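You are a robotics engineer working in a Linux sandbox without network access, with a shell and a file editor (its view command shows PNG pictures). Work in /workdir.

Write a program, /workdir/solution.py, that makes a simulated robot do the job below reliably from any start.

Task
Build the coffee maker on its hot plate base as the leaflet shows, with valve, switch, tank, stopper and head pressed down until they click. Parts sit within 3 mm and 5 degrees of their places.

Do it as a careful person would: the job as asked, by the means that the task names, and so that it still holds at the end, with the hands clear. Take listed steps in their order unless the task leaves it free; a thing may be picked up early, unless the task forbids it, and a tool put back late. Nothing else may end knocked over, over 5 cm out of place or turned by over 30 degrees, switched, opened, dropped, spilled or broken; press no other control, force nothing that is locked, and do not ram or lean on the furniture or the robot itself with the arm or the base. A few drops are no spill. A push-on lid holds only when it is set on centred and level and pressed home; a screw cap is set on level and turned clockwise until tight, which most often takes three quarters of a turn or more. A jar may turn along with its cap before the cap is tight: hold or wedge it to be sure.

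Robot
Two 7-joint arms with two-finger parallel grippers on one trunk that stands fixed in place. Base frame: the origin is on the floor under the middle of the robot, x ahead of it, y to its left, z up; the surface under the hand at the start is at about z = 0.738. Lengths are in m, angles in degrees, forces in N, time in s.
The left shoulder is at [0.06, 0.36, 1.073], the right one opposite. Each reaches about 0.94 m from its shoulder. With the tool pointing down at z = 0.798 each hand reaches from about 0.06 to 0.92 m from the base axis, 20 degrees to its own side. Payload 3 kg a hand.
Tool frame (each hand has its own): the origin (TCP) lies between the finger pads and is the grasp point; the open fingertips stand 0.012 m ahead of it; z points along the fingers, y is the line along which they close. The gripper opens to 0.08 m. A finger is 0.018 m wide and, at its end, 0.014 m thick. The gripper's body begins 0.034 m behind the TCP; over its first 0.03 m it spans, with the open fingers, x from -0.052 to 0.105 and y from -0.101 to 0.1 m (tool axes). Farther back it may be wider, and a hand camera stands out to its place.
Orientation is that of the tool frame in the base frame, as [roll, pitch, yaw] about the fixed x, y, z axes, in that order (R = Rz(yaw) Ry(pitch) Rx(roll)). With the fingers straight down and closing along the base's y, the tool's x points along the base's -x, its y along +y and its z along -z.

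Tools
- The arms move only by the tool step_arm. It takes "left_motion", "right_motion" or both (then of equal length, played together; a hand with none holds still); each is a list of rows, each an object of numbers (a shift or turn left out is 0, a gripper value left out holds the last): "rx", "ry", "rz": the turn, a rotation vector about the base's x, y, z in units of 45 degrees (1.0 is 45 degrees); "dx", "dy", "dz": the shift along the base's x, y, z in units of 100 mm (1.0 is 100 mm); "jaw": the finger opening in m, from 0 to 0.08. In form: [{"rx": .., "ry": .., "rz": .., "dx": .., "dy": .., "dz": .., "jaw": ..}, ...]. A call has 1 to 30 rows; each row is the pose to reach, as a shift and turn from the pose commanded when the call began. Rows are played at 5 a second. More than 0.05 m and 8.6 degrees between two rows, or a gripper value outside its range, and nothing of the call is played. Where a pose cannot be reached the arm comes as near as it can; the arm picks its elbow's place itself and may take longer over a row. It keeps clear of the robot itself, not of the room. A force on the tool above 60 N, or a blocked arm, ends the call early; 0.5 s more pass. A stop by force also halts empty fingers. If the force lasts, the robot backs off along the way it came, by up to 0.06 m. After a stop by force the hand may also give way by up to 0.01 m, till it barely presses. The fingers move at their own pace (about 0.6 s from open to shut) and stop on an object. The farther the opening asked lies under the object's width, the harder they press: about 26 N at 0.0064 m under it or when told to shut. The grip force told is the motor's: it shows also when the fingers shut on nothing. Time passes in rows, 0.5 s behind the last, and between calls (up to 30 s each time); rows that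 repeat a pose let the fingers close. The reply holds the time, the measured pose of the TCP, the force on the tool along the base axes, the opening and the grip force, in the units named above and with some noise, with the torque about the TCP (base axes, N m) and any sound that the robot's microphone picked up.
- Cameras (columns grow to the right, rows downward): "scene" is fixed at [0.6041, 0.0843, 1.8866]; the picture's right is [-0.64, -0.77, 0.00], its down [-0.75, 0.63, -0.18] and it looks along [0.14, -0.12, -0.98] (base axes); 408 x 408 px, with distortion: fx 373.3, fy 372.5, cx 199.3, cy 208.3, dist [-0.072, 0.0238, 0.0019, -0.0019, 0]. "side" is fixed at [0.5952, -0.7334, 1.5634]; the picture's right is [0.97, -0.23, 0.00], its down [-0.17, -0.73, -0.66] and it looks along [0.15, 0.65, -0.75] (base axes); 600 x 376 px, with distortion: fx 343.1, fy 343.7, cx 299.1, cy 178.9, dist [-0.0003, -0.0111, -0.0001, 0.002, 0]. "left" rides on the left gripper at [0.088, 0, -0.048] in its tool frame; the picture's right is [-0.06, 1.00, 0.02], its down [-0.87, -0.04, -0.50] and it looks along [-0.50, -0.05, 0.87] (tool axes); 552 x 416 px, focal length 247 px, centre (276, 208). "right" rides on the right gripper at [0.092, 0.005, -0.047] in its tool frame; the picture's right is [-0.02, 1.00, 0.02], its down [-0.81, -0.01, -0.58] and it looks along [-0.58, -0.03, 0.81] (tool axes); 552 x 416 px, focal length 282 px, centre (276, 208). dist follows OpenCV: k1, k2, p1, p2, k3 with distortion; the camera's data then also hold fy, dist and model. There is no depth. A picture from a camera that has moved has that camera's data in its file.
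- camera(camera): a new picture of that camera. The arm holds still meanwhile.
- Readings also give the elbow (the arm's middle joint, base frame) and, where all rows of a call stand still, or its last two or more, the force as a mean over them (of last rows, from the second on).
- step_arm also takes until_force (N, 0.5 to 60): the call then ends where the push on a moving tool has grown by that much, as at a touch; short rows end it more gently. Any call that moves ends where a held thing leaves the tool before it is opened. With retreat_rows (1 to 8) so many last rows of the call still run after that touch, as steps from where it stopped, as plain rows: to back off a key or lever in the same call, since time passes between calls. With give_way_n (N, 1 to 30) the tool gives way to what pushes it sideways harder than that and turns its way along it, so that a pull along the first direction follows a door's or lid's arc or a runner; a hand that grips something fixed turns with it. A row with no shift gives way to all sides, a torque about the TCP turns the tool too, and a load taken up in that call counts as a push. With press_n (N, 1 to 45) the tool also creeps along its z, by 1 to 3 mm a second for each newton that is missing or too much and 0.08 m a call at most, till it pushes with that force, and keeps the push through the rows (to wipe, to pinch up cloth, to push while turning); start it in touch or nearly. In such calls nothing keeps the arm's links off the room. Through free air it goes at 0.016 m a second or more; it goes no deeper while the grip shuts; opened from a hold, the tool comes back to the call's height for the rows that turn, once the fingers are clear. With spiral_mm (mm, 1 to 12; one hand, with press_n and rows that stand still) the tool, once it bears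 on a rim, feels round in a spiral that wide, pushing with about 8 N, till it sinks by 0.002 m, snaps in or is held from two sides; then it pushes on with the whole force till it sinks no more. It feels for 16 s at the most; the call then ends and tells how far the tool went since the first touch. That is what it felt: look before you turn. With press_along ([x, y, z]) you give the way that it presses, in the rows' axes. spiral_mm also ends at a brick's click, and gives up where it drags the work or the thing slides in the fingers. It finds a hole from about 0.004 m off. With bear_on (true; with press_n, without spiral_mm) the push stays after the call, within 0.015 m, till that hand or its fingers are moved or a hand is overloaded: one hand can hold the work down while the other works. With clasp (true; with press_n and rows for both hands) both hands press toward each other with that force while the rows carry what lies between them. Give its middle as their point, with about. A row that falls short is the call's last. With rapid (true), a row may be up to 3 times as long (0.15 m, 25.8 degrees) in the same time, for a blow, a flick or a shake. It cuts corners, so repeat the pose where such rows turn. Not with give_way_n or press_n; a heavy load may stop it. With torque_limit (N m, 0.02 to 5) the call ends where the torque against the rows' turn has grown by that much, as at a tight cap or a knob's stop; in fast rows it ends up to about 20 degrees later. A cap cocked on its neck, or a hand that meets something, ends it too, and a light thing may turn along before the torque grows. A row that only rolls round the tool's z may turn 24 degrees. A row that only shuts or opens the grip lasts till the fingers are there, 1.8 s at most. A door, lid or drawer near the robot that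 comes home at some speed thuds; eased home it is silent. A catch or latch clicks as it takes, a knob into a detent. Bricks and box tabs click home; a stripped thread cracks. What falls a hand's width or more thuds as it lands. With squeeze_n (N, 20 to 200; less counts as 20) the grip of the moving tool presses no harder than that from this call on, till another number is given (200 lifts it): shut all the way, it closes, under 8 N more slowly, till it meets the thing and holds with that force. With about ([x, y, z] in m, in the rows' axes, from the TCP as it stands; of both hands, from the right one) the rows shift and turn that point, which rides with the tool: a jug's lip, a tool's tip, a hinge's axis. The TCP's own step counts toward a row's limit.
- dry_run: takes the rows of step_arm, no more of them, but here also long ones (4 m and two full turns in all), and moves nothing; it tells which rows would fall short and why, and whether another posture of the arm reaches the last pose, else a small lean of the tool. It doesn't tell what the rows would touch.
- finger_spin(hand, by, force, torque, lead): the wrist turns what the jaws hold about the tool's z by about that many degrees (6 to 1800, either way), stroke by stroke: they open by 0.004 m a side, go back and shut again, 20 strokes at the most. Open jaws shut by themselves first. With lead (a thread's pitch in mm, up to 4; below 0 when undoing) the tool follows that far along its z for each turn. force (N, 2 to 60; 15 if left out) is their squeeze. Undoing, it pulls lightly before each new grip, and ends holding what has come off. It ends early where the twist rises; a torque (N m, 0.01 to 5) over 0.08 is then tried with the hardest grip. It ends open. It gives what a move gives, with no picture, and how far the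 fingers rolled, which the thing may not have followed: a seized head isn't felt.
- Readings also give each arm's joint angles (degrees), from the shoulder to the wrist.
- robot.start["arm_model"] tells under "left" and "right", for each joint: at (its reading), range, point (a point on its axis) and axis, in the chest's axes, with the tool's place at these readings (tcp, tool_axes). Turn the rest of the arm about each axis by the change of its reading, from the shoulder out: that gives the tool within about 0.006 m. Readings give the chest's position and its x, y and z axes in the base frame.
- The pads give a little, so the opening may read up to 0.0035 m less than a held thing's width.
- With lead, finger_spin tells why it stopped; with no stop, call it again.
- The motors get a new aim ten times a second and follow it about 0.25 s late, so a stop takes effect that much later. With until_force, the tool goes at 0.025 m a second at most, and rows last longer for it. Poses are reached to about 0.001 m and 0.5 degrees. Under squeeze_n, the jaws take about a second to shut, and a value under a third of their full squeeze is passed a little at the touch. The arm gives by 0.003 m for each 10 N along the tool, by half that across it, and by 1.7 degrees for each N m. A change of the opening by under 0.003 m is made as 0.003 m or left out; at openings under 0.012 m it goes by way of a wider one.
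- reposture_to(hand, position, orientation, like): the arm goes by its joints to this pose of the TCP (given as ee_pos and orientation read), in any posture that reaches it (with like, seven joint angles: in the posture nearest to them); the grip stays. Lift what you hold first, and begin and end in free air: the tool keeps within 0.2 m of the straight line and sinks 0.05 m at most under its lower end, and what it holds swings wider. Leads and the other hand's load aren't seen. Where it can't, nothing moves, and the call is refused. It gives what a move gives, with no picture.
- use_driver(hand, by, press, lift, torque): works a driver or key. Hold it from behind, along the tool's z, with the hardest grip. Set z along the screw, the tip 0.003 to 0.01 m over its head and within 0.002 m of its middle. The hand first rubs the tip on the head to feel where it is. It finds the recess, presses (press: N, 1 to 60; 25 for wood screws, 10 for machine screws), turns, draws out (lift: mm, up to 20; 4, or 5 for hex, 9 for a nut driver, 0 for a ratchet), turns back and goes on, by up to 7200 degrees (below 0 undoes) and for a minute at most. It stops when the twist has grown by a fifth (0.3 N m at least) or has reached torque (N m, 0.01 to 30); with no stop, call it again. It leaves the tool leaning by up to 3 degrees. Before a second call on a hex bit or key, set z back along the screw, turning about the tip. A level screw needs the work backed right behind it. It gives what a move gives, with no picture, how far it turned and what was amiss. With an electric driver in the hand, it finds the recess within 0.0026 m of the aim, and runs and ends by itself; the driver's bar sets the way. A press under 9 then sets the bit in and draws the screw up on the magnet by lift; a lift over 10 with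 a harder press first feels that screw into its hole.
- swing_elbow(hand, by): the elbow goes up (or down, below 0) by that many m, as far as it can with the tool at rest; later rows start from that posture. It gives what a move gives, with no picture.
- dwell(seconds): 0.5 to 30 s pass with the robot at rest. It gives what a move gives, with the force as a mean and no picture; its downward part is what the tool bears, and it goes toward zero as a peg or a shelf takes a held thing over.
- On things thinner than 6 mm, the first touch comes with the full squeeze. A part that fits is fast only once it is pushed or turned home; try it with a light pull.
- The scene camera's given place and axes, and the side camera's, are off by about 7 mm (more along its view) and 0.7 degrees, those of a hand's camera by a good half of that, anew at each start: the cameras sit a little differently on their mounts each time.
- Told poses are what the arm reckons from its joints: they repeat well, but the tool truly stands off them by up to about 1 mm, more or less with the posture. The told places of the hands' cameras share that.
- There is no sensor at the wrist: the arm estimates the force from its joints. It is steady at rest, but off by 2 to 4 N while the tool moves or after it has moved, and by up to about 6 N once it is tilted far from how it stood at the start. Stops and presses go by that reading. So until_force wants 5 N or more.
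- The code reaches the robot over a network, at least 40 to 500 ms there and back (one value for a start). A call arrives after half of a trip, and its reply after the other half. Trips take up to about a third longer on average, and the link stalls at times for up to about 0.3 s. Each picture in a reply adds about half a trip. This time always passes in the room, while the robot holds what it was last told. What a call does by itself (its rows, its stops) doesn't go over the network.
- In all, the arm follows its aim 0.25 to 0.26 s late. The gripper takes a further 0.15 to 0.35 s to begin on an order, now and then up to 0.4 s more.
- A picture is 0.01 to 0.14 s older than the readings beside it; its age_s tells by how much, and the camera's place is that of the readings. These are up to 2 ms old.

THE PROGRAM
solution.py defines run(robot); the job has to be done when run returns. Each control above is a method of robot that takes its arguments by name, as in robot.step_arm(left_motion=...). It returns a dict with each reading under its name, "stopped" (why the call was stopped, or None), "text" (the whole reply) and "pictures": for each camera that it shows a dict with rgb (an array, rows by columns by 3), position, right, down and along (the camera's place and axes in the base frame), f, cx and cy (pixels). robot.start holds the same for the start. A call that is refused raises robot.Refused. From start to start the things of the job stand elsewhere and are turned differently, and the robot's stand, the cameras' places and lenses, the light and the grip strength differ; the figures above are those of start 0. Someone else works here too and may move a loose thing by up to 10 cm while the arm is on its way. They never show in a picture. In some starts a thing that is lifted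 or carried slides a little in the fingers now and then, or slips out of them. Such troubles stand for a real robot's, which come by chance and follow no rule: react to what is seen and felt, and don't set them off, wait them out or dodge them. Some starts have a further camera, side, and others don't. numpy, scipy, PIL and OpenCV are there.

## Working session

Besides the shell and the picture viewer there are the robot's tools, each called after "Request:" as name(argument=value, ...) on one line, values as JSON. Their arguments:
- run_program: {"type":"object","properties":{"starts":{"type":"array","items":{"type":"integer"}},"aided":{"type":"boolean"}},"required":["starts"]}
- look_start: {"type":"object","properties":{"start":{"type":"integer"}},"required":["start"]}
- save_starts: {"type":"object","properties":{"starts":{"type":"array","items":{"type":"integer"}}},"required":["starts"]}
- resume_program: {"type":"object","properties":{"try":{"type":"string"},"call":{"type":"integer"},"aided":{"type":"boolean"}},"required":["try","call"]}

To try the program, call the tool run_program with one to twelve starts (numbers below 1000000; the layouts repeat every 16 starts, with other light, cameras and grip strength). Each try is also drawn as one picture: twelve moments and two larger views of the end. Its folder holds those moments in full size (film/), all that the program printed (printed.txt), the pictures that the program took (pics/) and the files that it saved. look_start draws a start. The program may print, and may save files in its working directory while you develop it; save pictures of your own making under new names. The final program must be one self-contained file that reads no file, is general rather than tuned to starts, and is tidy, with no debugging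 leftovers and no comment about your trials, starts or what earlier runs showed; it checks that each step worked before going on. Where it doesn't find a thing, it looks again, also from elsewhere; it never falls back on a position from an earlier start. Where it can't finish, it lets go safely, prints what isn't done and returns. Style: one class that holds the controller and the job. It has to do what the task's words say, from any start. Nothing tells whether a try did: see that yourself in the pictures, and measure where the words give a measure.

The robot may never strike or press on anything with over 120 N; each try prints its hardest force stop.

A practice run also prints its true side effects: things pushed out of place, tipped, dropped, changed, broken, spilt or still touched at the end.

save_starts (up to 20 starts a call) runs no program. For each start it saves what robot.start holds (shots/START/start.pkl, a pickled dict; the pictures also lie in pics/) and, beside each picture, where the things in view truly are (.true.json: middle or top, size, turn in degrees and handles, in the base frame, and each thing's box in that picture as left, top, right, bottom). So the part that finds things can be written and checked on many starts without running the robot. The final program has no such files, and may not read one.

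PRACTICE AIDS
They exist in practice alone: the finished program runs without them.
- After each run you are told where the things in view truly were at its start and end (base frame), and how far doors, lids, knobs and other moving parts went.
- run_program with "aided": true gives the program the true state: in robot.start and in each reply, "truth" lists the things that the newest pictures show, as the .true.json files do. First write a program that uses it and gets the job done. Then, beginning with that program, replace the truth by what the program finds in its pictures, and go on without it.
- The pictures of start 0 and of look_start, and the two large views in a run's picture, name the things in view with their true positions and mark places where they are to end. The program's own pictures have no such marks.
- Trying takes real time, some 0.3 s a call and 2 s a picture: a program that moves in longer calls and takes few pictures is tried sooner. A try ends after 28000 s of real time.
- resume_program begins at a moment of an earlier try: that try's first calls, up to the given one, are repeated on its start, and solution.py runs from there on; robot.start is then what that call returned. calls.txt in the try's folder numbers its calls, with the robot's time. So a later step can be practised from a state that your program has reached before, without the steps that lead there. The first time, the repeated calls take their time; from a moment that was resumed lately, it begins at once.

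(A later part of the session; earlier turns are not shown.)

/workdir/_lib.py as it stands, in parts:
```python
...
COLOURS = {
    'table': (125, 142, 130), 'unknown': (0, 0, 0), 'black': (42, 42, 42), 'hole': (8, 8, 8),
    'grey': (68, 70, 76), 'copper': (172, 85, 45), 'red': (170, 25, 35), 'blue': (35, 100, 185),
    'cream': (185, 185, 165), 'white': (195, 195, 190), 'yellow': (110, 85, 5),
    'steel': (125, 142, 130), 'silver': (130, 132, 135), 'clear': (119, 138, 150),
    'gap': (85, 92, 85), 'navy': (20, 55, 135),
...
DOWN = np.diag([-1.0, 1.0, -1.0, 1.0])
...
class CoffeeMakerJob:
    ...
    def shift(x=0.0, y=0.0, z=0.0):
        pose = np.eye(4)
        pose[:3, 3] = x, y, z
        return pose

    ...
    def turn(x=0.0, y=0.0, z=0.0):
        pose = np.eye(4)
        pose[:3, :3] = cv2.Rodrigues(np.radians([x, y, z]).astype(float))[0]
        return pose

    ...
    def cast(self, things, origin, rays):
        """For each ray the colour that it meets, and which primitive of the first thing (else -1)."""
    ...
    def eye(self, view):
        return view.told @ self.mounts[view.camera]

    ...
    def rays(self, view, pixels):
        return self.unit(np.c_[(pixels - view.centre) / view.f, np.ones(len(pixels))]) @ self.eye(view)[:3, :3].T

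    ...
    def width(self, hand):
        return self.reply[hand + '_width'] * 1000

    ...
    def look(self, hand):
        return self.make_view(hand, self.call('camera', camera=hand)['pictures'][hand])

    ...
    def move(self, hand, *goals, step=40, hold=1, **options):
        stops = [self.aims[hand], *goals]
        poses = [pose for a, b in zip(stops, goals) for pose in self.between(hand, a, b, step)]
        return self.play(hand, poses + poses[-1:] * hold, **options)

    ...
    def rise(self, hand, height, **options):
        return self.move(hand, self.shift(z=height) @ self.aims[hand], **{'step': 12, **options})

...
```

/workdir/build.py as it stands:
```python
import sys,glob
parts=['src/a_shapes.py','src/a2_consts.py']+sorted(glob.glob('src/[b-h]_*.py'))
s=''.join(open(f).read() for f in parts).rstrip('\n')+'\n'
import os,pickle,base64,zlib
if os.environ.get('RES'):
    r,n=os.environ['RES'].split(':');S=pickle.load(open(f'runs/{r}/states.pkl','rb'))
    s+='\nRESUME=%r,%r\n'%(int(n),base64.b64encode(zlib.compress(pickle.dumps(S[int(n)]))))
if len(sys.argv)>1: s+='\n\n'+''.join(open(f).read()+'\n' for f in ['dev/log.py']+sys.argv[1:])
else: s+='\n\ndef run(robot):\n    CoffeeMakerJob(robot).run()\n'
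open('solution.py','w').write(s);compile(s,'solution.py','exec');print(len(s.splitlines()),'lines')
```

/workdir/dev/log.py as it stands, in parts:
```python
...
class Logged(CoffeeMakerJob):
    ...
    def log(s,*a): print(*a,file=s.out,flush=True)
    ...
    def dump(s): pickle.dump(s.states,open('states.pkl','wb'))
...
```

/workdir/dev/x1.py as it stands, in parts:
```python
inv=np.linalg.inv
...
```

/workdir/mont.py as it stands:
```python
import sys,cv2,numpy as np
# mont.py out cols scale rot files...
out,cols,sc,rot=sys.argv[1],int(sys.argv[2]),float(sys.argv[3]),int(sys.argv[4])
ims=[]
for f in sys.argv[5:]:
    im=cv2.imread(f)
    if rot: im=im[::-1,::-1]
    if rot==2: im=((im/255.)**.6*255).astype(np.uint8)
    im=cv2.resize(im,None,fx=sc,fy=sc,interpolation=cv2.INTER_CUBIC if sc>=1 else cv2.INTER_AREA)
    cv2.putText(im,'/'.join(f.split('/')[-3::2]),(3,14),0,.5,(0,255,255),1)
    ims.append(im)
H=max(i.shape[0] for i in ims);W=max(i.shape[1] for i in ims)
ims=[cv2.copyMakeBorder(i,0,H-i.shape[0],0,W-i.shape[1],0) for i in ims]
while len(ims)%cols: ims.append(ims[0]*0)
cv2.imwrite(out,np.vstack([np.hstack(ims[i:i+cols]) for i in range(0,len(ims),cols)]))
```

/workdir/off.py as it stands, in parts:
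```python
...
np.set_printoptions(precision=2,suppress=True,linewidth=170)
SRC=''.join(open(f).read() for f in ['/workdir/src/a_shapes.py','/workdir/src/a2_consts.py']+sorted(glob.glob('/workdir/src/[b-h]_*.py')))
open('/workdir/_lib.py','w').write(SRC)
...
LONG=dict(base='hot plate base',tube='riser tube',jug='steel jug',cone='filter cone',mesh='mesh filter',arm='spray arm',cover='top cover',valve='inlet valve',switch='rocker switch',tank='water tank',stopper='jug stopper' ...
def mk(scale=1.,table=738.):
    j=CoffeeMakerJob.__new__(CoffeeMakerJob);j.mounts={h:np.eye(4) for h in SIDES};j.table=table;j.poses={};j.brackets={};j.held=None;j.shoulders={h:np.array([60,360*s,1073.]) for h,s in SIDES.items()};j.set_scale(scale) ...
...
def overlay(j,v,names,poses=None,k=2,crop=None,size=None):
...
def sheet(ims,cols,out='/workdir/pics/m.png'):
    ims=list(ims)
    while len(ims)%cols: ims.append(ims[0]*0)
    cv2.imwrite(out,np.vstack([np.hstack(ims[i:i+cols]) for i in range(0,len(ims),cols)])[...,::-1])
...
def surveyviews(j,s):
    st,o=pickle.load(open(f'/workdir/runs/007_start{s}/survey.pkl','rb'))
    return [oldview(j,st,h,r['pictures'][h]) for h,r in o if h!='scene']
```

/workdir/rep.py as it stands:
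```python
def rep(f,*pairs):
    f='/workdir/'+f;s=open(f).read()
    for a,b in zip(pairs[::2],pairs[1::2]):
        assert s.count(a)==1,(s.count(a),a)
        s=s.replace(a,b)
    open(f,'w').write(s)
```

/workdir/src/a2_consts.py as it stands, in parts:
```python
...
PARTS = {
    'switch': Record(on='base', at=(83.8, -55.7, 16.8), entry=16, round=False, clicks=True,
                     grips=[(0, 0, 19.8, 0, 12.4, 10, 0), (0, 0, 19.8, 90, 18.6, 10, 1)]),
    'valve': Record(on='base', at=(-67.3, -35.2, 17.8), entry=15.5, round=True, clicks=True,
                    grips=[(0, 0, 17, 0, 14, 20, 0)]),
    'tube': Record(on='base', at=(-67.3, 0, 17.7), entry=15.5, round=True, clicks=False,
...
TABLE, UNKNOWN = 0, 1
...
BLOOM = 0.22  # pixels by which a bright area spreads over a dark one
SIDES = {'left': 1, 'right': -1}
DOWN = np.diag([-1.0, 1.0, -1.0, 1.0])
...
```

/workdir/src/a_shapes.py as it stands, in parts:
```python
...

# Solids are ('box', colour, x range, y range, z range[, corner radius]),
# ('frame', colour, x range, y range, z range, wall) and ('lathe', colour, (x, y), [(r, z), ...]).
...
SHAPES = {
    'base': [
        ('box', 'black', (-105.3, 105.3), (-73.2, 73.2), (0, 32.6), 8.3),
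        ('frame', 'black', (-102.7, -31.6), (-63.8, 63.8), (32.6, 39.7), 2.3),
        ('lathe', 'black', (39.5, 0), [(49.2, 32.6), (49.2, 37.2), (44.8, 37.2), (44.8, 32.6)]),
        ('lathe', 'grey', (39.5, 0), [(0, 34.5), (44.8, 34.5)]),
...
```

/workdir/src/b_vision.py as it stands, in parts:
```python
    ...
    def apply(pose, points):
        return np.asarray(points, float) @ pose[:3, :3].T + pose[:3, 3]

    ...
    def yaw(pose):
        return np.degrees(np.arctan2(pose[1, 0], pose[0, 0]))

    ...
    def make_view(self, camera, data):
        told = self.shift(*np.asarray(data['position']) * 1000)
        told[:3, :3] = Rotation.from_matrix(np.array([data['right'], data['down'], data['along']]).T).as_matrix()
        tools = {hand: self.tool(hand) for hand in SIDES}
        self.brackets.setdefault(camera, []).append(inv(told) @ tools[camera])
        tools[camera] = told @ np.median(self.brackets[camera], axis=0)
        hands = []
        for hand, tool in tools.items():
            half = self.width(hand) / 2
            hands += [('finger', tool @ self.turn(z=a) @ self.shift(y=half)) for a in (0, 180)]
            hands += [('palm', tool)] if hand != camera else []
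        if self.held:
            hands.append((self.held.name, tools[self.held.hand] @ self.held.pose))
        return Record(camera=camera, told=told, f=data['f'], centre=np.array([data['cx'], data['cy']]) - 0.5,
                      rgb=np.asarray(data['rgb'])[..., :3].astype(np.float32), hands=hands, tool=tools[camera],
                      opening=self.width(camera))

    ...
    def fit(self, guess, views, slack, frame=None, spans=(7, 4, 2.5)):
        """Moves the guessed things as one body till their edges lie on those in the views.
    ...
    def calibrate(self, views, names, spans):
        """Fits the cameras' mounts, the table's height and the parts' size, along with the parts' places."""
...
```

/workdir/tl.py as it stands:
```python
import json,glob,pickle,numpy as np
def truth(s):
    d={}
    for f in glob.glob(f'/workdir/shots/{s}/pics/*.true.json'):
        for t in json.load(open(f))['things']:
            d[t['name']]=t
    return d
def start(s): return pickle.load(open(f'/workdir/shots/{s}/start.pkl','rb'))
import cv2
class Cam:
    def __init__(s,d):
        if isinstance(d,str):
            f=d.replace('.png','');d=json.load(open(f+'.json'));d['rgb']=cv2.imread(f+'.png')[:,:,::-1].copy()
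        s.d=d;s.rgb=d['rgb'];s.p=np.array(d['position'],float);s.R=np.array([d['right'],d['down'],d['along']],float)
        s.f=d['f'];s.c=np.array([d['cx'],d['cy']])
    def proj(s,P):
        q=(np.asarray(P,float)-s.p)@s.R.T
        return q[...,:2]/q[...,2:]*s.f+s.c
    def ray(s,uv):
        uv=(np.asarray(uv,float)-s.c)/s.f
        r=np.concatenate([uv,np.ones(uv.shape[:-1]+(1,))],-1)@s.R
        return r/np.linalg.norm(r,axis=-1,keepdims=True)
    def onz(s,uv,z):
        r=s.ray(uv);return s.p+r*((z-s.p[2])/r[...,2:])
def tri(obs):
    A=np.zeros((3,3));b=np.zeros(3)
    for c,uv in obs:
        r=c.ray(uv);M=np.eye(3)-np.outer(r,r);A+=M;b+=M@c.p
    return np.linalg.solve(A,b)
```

View /workdir/pics/m.png

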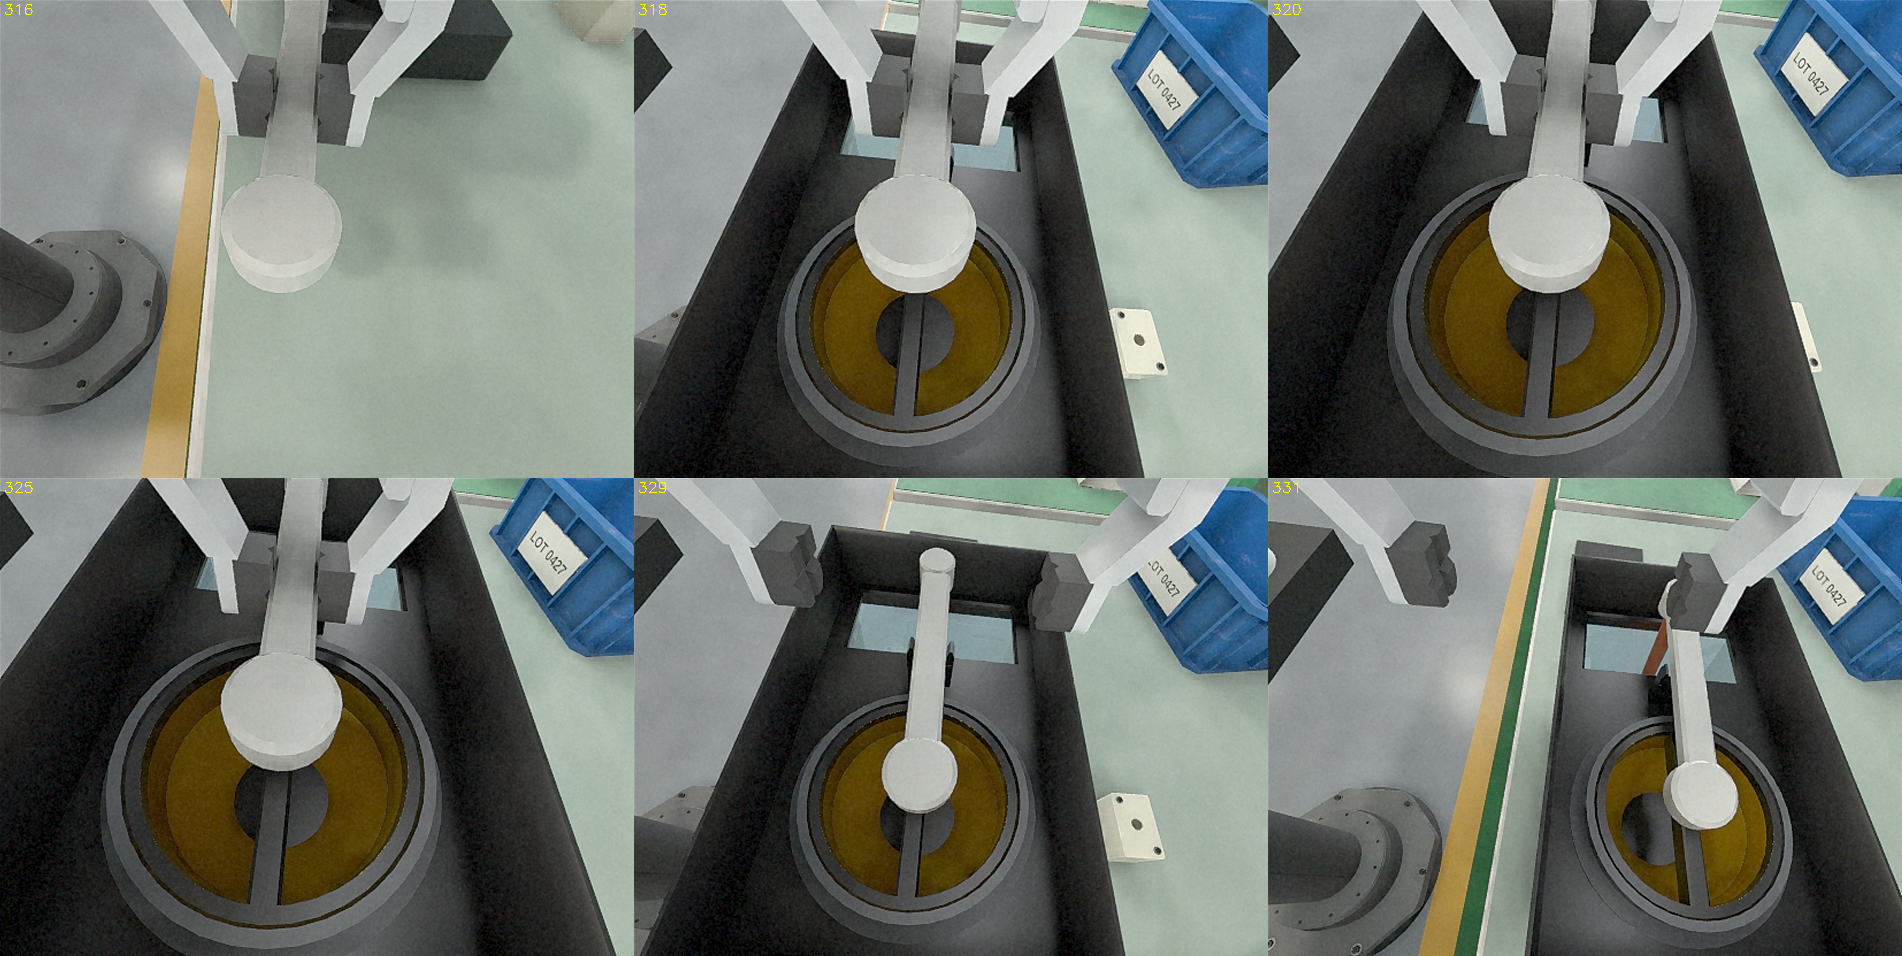

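```bash
cd /workdir && cat > dev/x2.py <<'EOF'
def run(robot):
    s=Logged(robot)
    s.rise('right',230,step=30)
    s.move('right',s.shift(520,-60,1100)@s.turn(x=85)@s.turn(z=0)@DOWN)
    s.move('left',s.shift(580,130,1130)@s.turn(x=-70)@DOWN);s.look('left')
    s.move('left',s.shift(600,10,1100)@s.turn(x=-80)@DOWN);s.look('left')
    s.move('left',s.shift(640,-10,1100)@s.turn(x=-80)@DOWN);s.look('left')
    s.move('right',s.shift(520,-80,1130)@s.turn(x=25)@s.turn(z=0)@DOWN);s.look('left')
    s.dump()
EOF
RES=011_start10:315 python3 build.py dev/x2.py
```

```text
831 lines
```

Request:
resume_program(try="011_start10", call=315, aided=true)

```text
start 10: the program ran to its end; ended at 640 s after 10 calls; force stops 0; side effects: cm arm is still touched; picture: runs/012_start10/film.png
truly, at the start (base frame, m): hot plate base middle [0.651, 0.054, 0.755], turned -90.0 degrees; riser tube middle [0.857, 0.046, 0.839], turned -89.0 degrees; steel jug middle [0.776, -0.159, 0.782], turned -79.0 degrees; filter cone middle [0.761, -0.333, 0.764], turned -75.0 degrees; mesh filter middle [0.619, -0.365, 0.762], turned -122.0 degrees; spray arm middle [0.578, -0.161, 0.743], turned -96.0 degrees; top cover middle [0.638, 0.444, 0.748], turned -92.0 degrees; inlet valve middle [0.599, 0.231, 0.755], turned -89.0 degrees; rocker switch middle [0.625, -0.11, 0.749], turned -105.0 degrees; water tank middle [0.746, 0.216, 0.813], turned -84.0 degrees; jug stopper middle [0.672, -0.2, 0.747], turned -72.0 degrees; brew head middle [0.806, 0.463, 0.759], turned -90.0 degrees; leaflet middle [0.96, -0.297, 0.865], turned -88.0 degrees
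truly, at the end (base frame, m): hot plate base middle [0.651, 0.055, 0.755], turned -90.0 degrees; riser tube middle [0.651, 0.122, 0.854], turned -151.0 degrees; steel jug middle [0.651, -0.003, 0.818], turned -90.0 degrees; filter cone middle [0.652, 0.016, 0.914], turned -61.0 degrees; mesh filter middle [0.651, 0.016, 0.916], turned -89.0 degrees; spray arm middle [0.529, -0.078, 1.125], turned 176.0 degrees; top cover middle [0.638, 0.444, 0.748], turned -92.0 degrees; rocker switch middle [0.596, -0.03, 0.768], turned -89.0 degrees; water tank middle [0.651, 0.122, 0.847], turned -90.0 degrees; jug stopper middle [0.651, 0.017, 0.868], turned 16.0 degrees; brew head middle [0.651, 0.056, 0.94], turned -90.0 degrees
```

```bash
cd /workdir; f=$(ls -d runs/* | tail -1); python3 - <<'EOF'
import cv2
for n,(f,box) in enumerate([('009',(330,130,490,290)),('014',(100,120,552,300))]):
    im=cv2.imread(f'runs/003_start10/pics/{f}_right.png')[::-1,::-1][box[1]:box[3],box[0]:box[2]]
    k=min(552/im.shape[1],416/im.shape[0]) if n==0 else 2.3
    cv2.imwrite(f'pics/l{n}.png',cv2.resize(im,None,fx=k,fy=k,interpolation=cv2.INTER_CUBIC)[:416,:552][::-1,::-1])
EOF
python3 mont.py pics/m.png 3 1.1 2 $(ls $f/pics/*left.png | tail -4) pics/l0.png pics/l1.png
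```

```text
(no output)
```

View /workdir/pics/m.png

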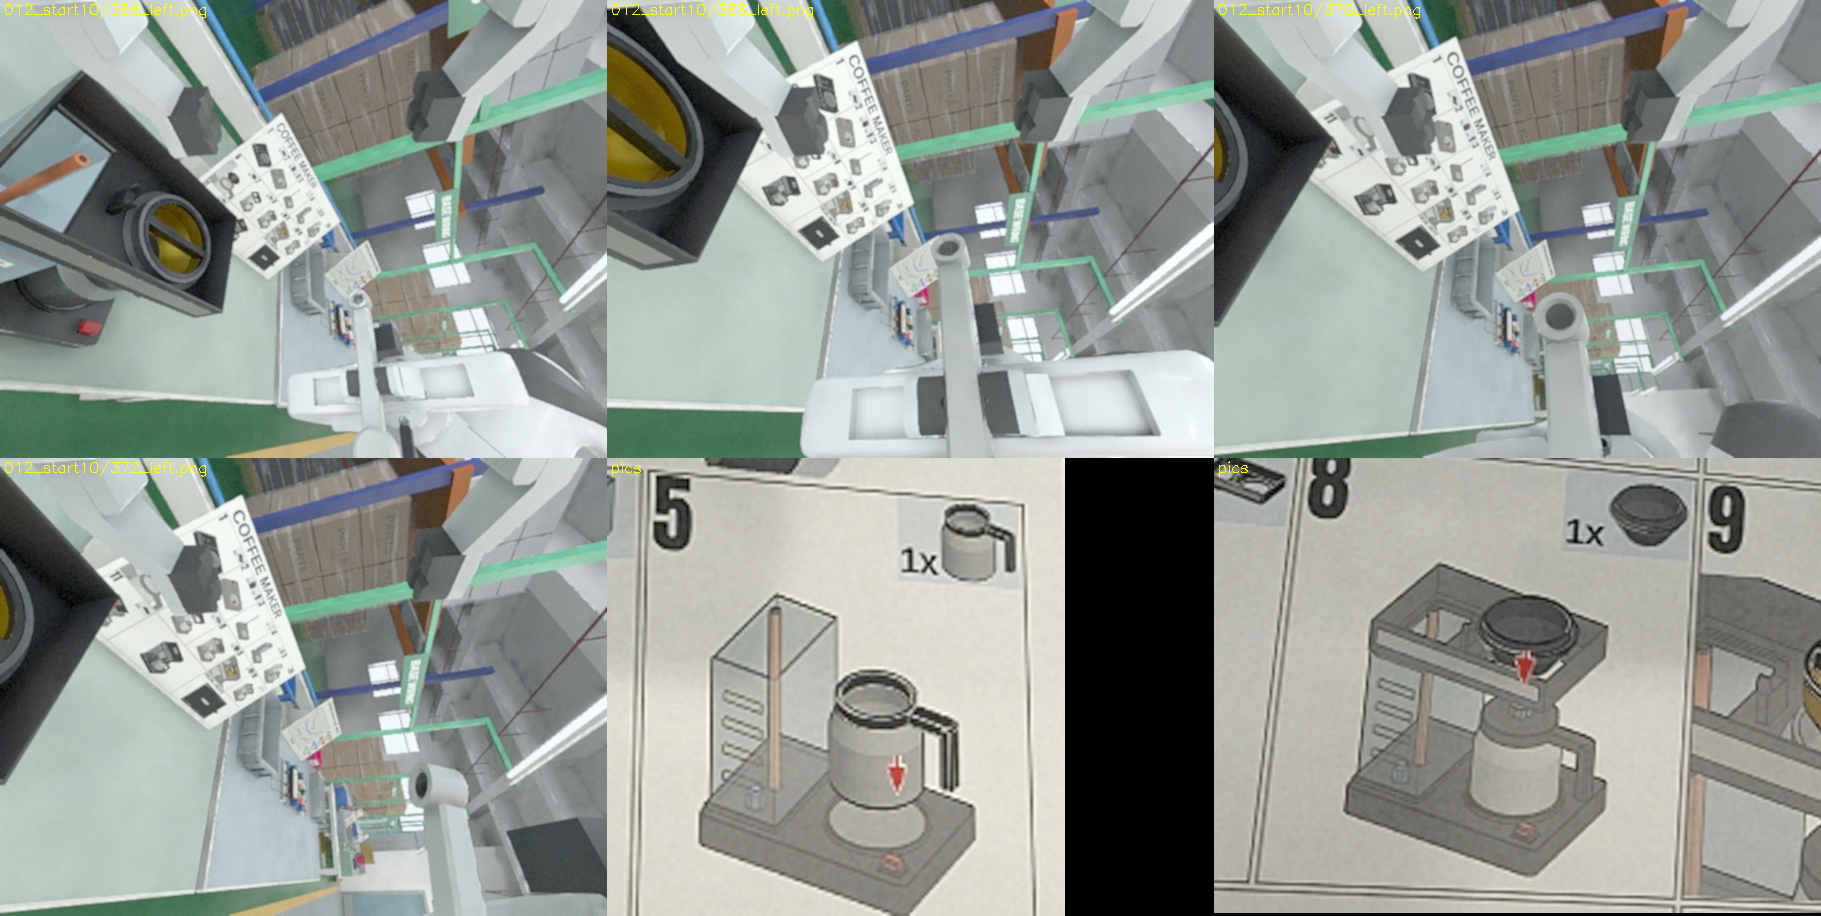

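```bash
cd /workdir
grep -A30 '^353 ' runs/011_start10/texts.txt | grep -vE '^(left_|right|chest|left j)' | head -5; python3 mont.py pics/m.png 6 0.75 0 $(for s in 0 1 2 3 4 5 6 7 8 9 11 12 13 14 15 16 17 18; do echo shots/$s/pics/*scene.png; done); cat > t4.py <<'EOF'
from off import *
S,D=pickle.load(open('ba.pkl','rb'));C=list(COLOURS);out={}
for s in D:
    if s==10: continue
    j=mk(D[s][0],D[s][1]);j.mounts=D[s][2];j.poses=D[s][3];tb=[]
    for v in surveyviews(j,s):
        px=np.mgrid[1:552:3,1:416:3].reshape(2,-1).T;r=j.rays(v,px);o=j.eye(v)[:3,3];things=list(j.poses.items())+v.hands
        c=j.cast(things,o,r)[0];ok=np.ones(len(c),bool)
        for d in((1.5,0),(-1.5,0),(0,1.5),(0,-1.5)): ok&=j.cast(things,o,j.rays(v,px+d))[0]==c
        g=o+r*((j.table-o[2])/r[:,2:]);rgb=cv2.blur(v.rgb,(3,3))[px[:,1],px[:,0]]
        t=(c==0)&(g[:,0]>590)&(g[:,0]<860)&(abs(g[:,1]-50)<450)
        if t.sum()<300: continue
        ref=np.median(rgb[t],0);tb.append(ref);L=np.log(rgb/ref*.85+.15);F=np.c_[L.mean(1),L[:,0]-L[:,1],L[:,2]-L[:,1]]
        for k in set(c)-{1}:
            m=ok&(c==k)&(t|(k>0));out.setdefault(C[k],[]).append(F[m][::1+m.sum()//200])
    print(s,np.round(tb[0]),np.round(tb[-1]),end=' ')
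print()
for k,v in out.items():
    v=np.vstack(v);print(k,len(v),*np.percentile(v,[3,15,50,85,97],axis=0).T)
EOF
python3 t4.py
```

```text
353 step_arm time: 701.2
the left tool went since the first touch: [0.0036, -0.003, -0.0014]
354 camera taken
355 step_arm time: 704.4
0 [ 96. 106. 100.] [117. 128. 111.] 1 [100. 107. 106.] [104. 112. 107.] 2 [143. 170. 167.] [142. 175. 167.] 3 [117. 129. 118.] [129. 145. 134.] 4 [91. 95. 79.] [120. 136. 129.] 5 [102. 117. 114.] [110. 115. 110.] 6 [104. 117. 102.] [140. 155. 131.] 7 [ 98. 113. 115.] [108. 118. 113.] 8 [103. 120. 115.] [100. 118. 116.] 11 [109. 141. 130.] [149. 175. 164.] 12 [130. 137. 127.] [153. 169. 172.] 13 [126. 141. 122.] [108. 132. 114.] 
table 28176 [-0.36 -0.17  0.01  0.11  0.19] [-0.02 -0.01  0.    0.01  0.02] [-0.02 -0.01  0.    0.01  0.02]
black 27275 [-1.36 -1.05 -0.72 -0.45 -0.25] [-0.01  0.04  0.08  0.11  0.13] [-0.02  0.01  0.04  0.07  0.09]
hole 1713 [-1.84 -1.79 -1.51 -1.   -0.53] [-0.02  0.02  0.07  0.23  0.56] [-0.12 -0.03  0.01  0.05  0.08]
grey 20491 [-0.9  -0.69 -0.34 -0.06  0.08] [0.03 0.05 0.07 0.1  0.12] [0.01 0.04 0.07 0.11 0.13]
copper 5494 [-0.57 -0.45 -0.27 -0.08  0.09] [0.47 0.56 0.66 0.73 0.81] [-0.64 -0.45 -0.33 -0.14 -0.03]
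red 1045 [-0.82 -0.64 -0.43 -0.22 -0.04] [0.7  0.84 1.04 1.24 1.4 ] [-0.37 -0.2  -0.02  0.06  0.16]
cream 18686 [-0.33 -0.03  0.3   0.51  0.61] [0.06 0.08 0.11 0.14 0.16] [-0.05 -0.02  0.    0.04  0.07]
white 9100 [-0.04  0.28  0.43  0.54  0.65] [0.07 0.08 0.1  0.13 0.15] [-0.01  0.01  0.03  0.08  0.1 ]
yellow 6977 [-1.25 -1.12 -0.89 -0.51 -0.36] [0.14 0.2  0.34 0.44 0.5 ] [-1.04 -0.87 -0.69 -0.49 -0.34]
steel 16615 [-0.86 -0.59 -0.31 -0.1   0.22] [-0.05 -0.02  0.02  0.08  0.11] [-0.03 -0.01  0.02  0.06  0.1 ]
clear 21463 [-0.45 -0.3  -0.09  0.12  0.27] [-0.11 -0.08 -0.04 -0.01  0.03] [0.04 0.07 0.11 0.15 0.18]
blue 1114 [-0.46 -0.31 -0.08  0.07  0.19] [-0.46 -0.4  -0.28 -0.18 -0.1 ] [0.3  0.36 0.43 0.5  0.59]
silver 1327 [-0.1   0.13  0.28  0.5   0.61] [0.05 0.06 0.09 0.11 0.12] [0.02 0.04 0.06 0.1  0.11]
gap 211 [-0.46 -0.42 -0.39 -0.32 -0.3 ] [-0.01  0.    0.01  0.03  0.04] [-0.02 -0.01  0.01  0.03  0.04]
```

View /workdir/pics/m.png

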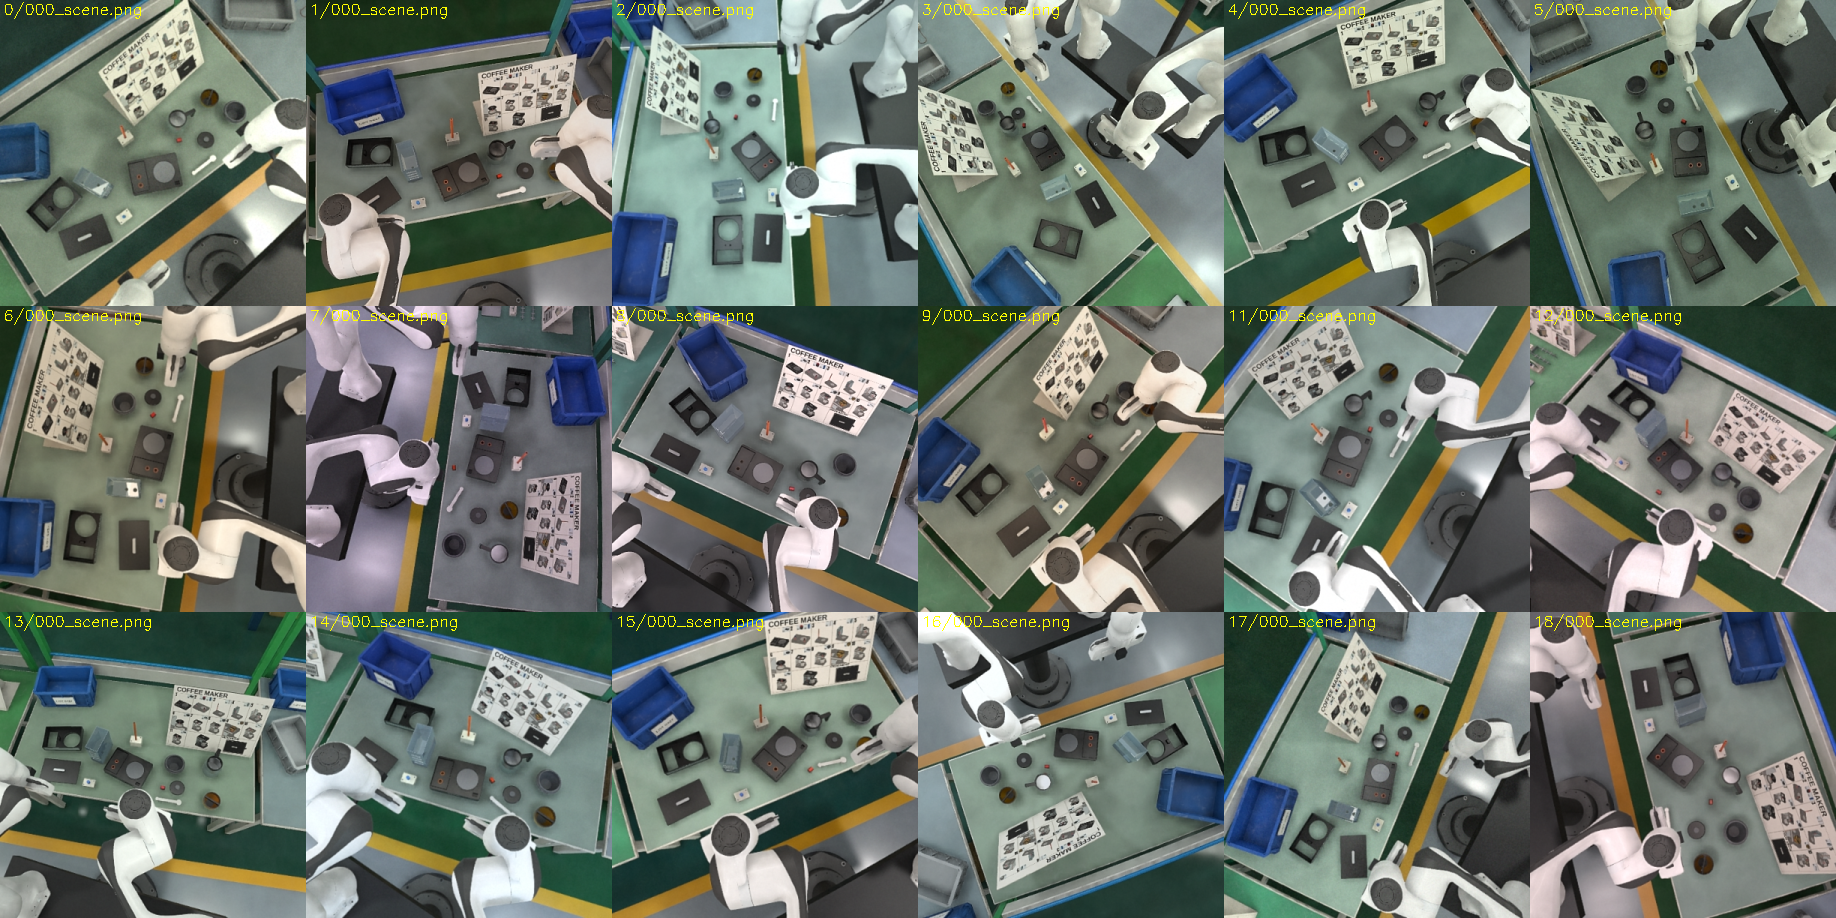

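```bash
cd /workdir && python3 - <<'EOF'
from rep import rep
rep('src/a_shapes.py',"""# Solids are""","""# How the main colours look against the table: log brightness, red / green, blue / green; and their spread.
TINTS = {
    'black': ((-0.8, 0.08, 0.04), (0.42, 0.06, 0.06)), 'grey': ((-0.38, 0.075, 0.07), (0.38, 0.035, 0.045)),
    'copper': ((-0.27, 0.6, -0.3), (0.3, 0.22, 0.22)), 'red': ((-0.43, 1.05, -0.05), (0.35, 0.3, 0.2)),
    'cream': ((0.3, 0.11, 0.0), (0.35, 0.045, 0.05)), 'white': ((0.45, 0.1, 0.04), (0.2, 0.045, 0.05)),
    'yellow': ((-0.85, 0.32, -0.68), (0.45, 0.18, 0.28)), 'clear': ((-0.09, -0.04, 0.115), (0.3, 0.06, 0.05)),
    'blue': ((-0.1, -0.28, 0.43), (0.28, 0.16, 0.15)), 'navy': ((-0.7, -0.45, 0.65), (0.45, 0.28, 0.28)),
    'table': ((0, 0, 0), (0.3, 0.03, 0.03)),
}

# Solids are""")
rep('src/b_vision.py',"opening=self.width(camera))","opening=self.width(camera), tints=None)")
rep('src/a2_consts.py',"SIDES = {","CELL = 3.0  # of the grid on which things are searched for\nBENCH = (500, 1020), (-620, 700)\nSIDES = {")
EOF
cat > src/c_search.py <<'EOF'
    # ------------------------------------------------------------------ searching

    def uncovered(self, view, without):
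        """For a coarse grid of pixels: the rays, and whether they miss the hands and all known things."""
        rows, columns = view.rgb.shape[:2]
        pixels = np.stack(np.meshgrid(np.arange(1.5, columns, 4), np.arange(1.5, rows, 4)), -1)
        rays = self.rays(view, pixels.reshape(-1, 2))
        things = [item for item in [*self.poses.items(), *view.hands] if item[0] not in without]
        free = self.cast(things, self.eye(view)[:3, 3], rays)[0] == TABLE
        return rays.reshape(*pixels.shape[:2], 3), free.reshape(pixels.shape[:2])

    def tints(self, view):
        """The picture's colours measured against the table's, which is its commonest bright tint."""
        if view.tints is None:
            rays, free = self.uncovered(view, ())
            origin = self.eye(view)[:3, 3]
            ground = origin + rays * (self.table - origin[2]) / np.minimum(rays[..., 2:], -1e-3)
            free = free & (np.abs(ground[..., :2] - (760, 50)) < (180, 500)).all(-1)
            colours = cv2.resize(view.rgb, free.shape[::-1], interpolation=cv2.INTER_AREA)[free] + 1
            table = np.array(COLOURS['table'], np.float32)
            if len(colours) > 50:
                colours = colours[colours[:, 1] > 0.7 * np.percentile(colours[:, 1], 75)]
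                colours = colours[::1 + len(colours) // 500]
                hues = np.log(colours[:, ::2] / colours[:, 1:2])
                alike = np.linalg.norm(hues[:, None] - hues, axis=2) < 0.025
                table = np.median(colours[alike[alike.sum(1).argmax()]], axis=0)
            logs = np.log(cv2.blur(view.rgb, (3, 3)) / table * 0.85 + 0.15)
            view.tints = np.dstack([logs.mean(2), logs[..., 0] - logs[..., 1], logs[..., 2] - logs[..., 1]])
        return view.tints

    def sweep(self, views, colour, area, heights, without):
        """For each cell of level grids, how far the views agree (0 to 1) that it has the colour."""
        (x0, x1), (y0, y1) = area
        size = int((x1 - x0) / CELL), int((y1 - y0) / CELL)
        sums = np.zeros((len(heights), size[1], size[0], 2), np.float32) + np.float32([-0.7, 0.3])
        mean, spread = np.float32(TINTS[colour])
        for view in views:
            likeness = np.exp(-0.5 * (((self.tints(view) - mean) / spread) ** 4).sum(2))
            free = cv2.resize(self.uncovered(view, without)[1].astype(np.float32), likeness.shape[::-1])
            votes = np.dstack([np.log(0.1 + 0.9 * likeness) * free, free])
            lens = np.array([[view.f, 0, view.centre[0]], [0, view.f, view.centre[1]], [0, 0, 1]])
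            for level, z in zip(sums, heights):
                cells = np.array([[CELL, 0, x0], [0, CELL, y0], [0, 0, z], [0, 0, 1]])
                level += cv2.warpPerspective(votes, lens @ inv(self.eye(view))[:3] @ cells, size,
                                             flags=cv2.WARP_INVERSE_MAP | cv2.INTER_LINEAR)
        return np.exp(sums[..., 0] / sums[..., 1])

    def candidates(self, name, views, area, rest, turns, count):
        """The likeliest poses of a thing that lies like `rest`: its colour within it, and not around it."""
        model = self.models[name]
        body, cloud = self.apply(rest, model.body), self.apply(rest, model.cloud)
        low, high = body[:, 2].min(), body[:, 2].max()
        heights = np.linspace(high - 1, low + 0.3 * (high - low), int(np.clip((high - low) / 15, 1, 4)))
        half = int(np.linalg.norm(cloud[:, :2], axis=1).max() / CELL) + 7
        wide = np.add(area, (-half * CELL, half * CELL))
        grids = self.sweep(views, model.main, wide, heights, (name, name + ' stand'))
        level = np.abs(body[:, 2:] - heights).argmin(1)

        def footprint(points, turn, grow):
            image = np.zeros((2 * half + 1,) * 2, np.float32)
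            cells = np.rint(self.apply(self.turn(z=turn), points) / CELL).astype(int) + half
            image[cells[:, 1], cells[:, 0]] = 1
            image = cv2.morphologyEx(image, cv2.MORPH_CLOSE, np.ones((3, 3)))
            return cv2.dilate(image, cv2.getStructuringElement(cv2.MORPH_ELLIPSE, (2 * grow + 1,) * 2))

        scores = np.zeros((len(turns), *grids.shape[1:]), np.float32)
        for score, turn in zip(scores, turns):
            ring = footprint(body, turn, 5) - footprint(body, turn, 2)
            for number, grid in enumerate(grids):
                inside = footprint(body[level == number], turn, 0)
                score += cv2.filter2D(grid, -1, inside / max(inside.sum(), 1) - ring / ring.sum()) / len(grids)
        scores, found = scores[:, half:-half, half:-half], []
        for _ in range(count):
            number, y, x = np.unravel_index(scores.argmax(), scores.shape)
            pose = self.shift(area[0][0] + x * CELL, area[1][0] + y * CELL) @ self.turn(z=turns[number]) @ rest
            found.append(Record(pose=pose, tint=scores.max()))
            near = np.abs((np.subtract(turns, turns[number]) + 180) % 360 - 180) < 35
            scores[near, max(y - 7, 0):y + 8, max(x - 7, 0):x + 8] = -1
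        return found

    def search(self, name, views, area=BENCH, rest=None):
        """The best fit of a thing anywhere in an area of the table."""
        if rest is None:
            rest = self.shift(z=self.table + STAND_FLOOR * (name + ' stand' in SHAPES))
        spins = name in PARTS and PARTS[name].round and abs(rest[2, 2]) > 0.99
        found = self.candidates(name, views, area, rest, [0] if spins else np.arange(0, 360, 6), 4)
        best = None
        for guess in found:
            if guess.tint >= min(0.6 * found[0].tint, found[0].tint):
                fitted = self.fit({name: guess.pose}, views, (6, 6, 0, 0, 0, 0 if spins else 6))
                fitted.tint = guess.tint
                if best is None or fitted.score + 0.5 * fitted.tint > best.score + 0.5 * best.tint:
                    best = fitted
        return best

EOF
python3 - <<'EOF'
from rep import rep
rep('src/a2_consts.py',"SIDES = {","STAND_FLOOR = 2.8  # how high over the table a part stands in its stand\nSIDES = {")
EOF
cat > t5.py <<'EOF'
from off import *
S,D=pickle.load(open('ba.pkl','rb'));ims=[]
for s in map(int,sys.argv[2:]):
    j=mk(.99,738.);V=surveyviews(j,s);V=[V[i] for i in(0,2,3,5,6,8,9,11)];t=time.time();o=[]
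    c0=j.calibrate(V,[],(24,24,12,6,3))
    for n in['base','head','cover','jug','cone','mesh','stopper','tank','tube','valve','switch','arm','tube stand','valve stand','leaflet','crate']:
        if n=='leaflet': f=j.search(n,V,((780,1100),(-600,600)),j.shift(z=j.table)@j.turn(x=-30))
        elif n=='crate': f=j.search(n,V,((900,1300),(-700,800)))
        else: f=j.search(n,V)
        j.poses[n]=f.pose
        if n=='base': c1=j.calibrate(V,['base'],(12,12,8,8,5,3,3))
        if n in LONG:
            e=inv(D[s][3][n])@j.poses[n];y=0 if n in PARTS and PARTS[n].round else j.yaw(e)
            if n in('cover','mesh','switch'): y=(y+90)%180-90
            o.append('%s %.0f/%.0f'%(n[:3],f.score*100,f.tint*100)+(' BAD%s'%np.r_[e[:2,3],y].round() if np.linalg.norm(e[:2,3])>3 or abs(y)>4 else ''))
        else: o.append('%s %.0f/%.0f'%(n[:3],f.score*100,f.tint*100))
    c2=j.calibrate(V,list(LONG),(4,3,2,2))
    print(s,*o,'cal %.2f %.2f %.2f'%(c0,c1,c2),'%.3f %.1f'%(j.scale-D[s][0],j.table-D[s][1]),'%.0fs'%(time.time()-t),flush=True)
    ims+=[overlay(j,V[i],['leaflet','crate','tube stand','valve stand'],k=.57) for i in(3,7)]
sheet(ims,6,sys.argv[1])
EOF
export OMP_NUM_THREADS=1 OPENBLAS_NUM_THREADS=1; (python3 t5.py pics/m.png 0 1 2 3 4 5 > /tmp/a.txt 2>&1 & python3 t5.py pics/m2.png 6 7 8 11 12 13 > /tmp/b.txt 2>&1; wait); cat /tmp/a.txt /tmp/b.txt
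```

```text
0 bas 38/43 hea 79/18 cov 100/50 jug 17/37 BAD[112. 124.  86.] con 75/26 mes 94/15 sto 90/54 tan 86/32 tub 68/40 val 77/23 swi 94/15 arm 84/55 tub 48/45 val 38/48 lea 26/19 cra 21/16 cal 0.97 0.96 0.91 -0.001 0.1 28s
1 bas 79/22 hea 69/8 cov 97/29 jug 18/34 BAD[312.   1. 118.] con 84/34 mes 88/15 sto 91/51 tan 70/21 tub 74/43 val 74/20 swi 96/33 arm 78/50 tub 48/42 val 47/49 lea 21/19 cra 13/14 cal 0.95 0.92 0.87 -0.002 0.0 28s
2 bas 29/48 hea 21/15 BAD[  35. -146.  -96.] cov 99/37 jug 16/37 BAD[277. -11.  57.] con 86/36 mes 86/16 sto 86/59 tan 34/17 tub 72/41 val 75/17 swi 97/28 arm 71/27 tub 34/36 val 38/43 lea 24/22 cra 8/13 cal 0.96 0.98 0.73 -0.001 -0.4 27s
3 bas 42/43 hea 83/16 cov 98/59 jug 18/36 BAD[90. 92. 52.] con 75/30 mes 92/14 sto 86/51 tan 94/29 BAD[  -0.    0. -180.] tub 77/50 val 73/16 swi 88/39 arm 78/48 tub 47/44 val 44/35 lea 19/10 cra 66/11 cal 0.98 0.97 0.90 -0.004 0.9 25s
4 bas 38/44 hea 19/14 BAD[ 112. -160. -170.] cov 100/31 jug 19/31 BAD[ 36. 166.  -8.] con 79/21 mes 79/14 sto 92/58 tan 89/36 tub 69/20 val 79/28 swi 94/37 arm 85/50 tub 45/50 val 34/45 lea 21/12 cra 6/11 cal 0.90 0.91 0.82 -0.001 0.2 26s
5 bas 86/35 hea 22/12 BAD[  11. -224.  106.] cov 100/29 jug 21/32 BAD[172. -55.  -5.] con 83/26 mes 93/16 sto 88/49 tan 55/6 tub 65/40 val 78/24 swi 93/36 arm 81/49 tub 64/37 val 51/55 lea 18/18 cra 14/14 cal 0.79 0.94 0.78 -0.004 0.5 28s
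6 bas 80/28 hea 22/10 BAD[  45. -200. -172.] cov 100/28 jug 19/32 BAD[ 161. -251.  -24.] con 91/34 mes 87/13 sto 89/59 tan 86/36 tub 75/26 val 76/21 swi 98/46 arm 79/33 tub 48/22 val 41/21 lea 21/10 cra 17/15 cal 0.96 0.94 0.82 -0.003 1.0 29s
7 bas 40/36 hea 18/12 BAD[  75. -192.  118.] cov 96/29 jug 14/29 BAD[ -33.  -64. -155.] con 80/26 mes 94/15 sto 91/58 tan 88/29 tub 73/18 val 75/19 swi 97/31 arm 84/59 tub 53/53 val 48/52 lea 19/18 cra 25/16 cal 0.95 0.92 0.83 -0.004 0.2 29s
8 bas 21/35 BAD[-369. -108.    1.] hea 17/17 BAD[390.  23.  23.] cov 18/27 BAD[744. 315.  34.] jug 22/33 BAD[-23. 196. 104.] con 29/20 BAD[-156. -338.    0.] mes 21/12 BAD[ 12.  -4. -81.] sto 21/45 BAD[11. -0.  0.] tan 14/16 BAD[   6.   21. -170.] tub 54/29 val 22/14 BAD[-72. 436.   0.] swi 32/12 BAD[7. 1. 2.] arm 27/14 BAD[-17.  -6.   0.] tub 28/37 val 19/20 lea 17/15 cra 7/12 cal 0.96 0.55 0.30 -0.105 -14.6 26s
11 bas 27/33 hea 76/12 cov 87/46 jug 30/32 BAD[ 20. 231. -89.] con 76/23 mes 92/16 sto 92/62 tan 85/36 tub 71/28 val 80/26 swi 99/40 arm 78/31 tub 40/34 val 68/43 lea 22/13 cra 14/12 cal 0.97 0.94 0.91 -0.001 -0.2 26s
12 bas 48/36 hea 20/12 BAD[ -24. -152.  100.] cov 98/33 jug 24/30 BAD[ 245.  177. -133.] con 88/19 mes 71/14 BAD[ -0.   0. -12.] sto 93/58 tan 91/28 tub 73/24 val 80/28 swi 95/28 arm 74/32 tub 37/34 val 53/46 lea 18/14 cra 33/10 cal 0.90 0.91 0.80 -0.004 0.6 26s
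13 bas 57/28 hea 76/9 cov 96/38 jug 34/34 BAD[ 188.  -11. -168.] con 74/28 mes 78/13 sto 87/36 tan 84/24 tub 71/35 val 75/15 swi 97/35 arm 74/44 tub 40/33 val 43/30 lea 16/4 cra 21/13 cal 0.96 0.92 0.89 -0.003 1.0 26s
```

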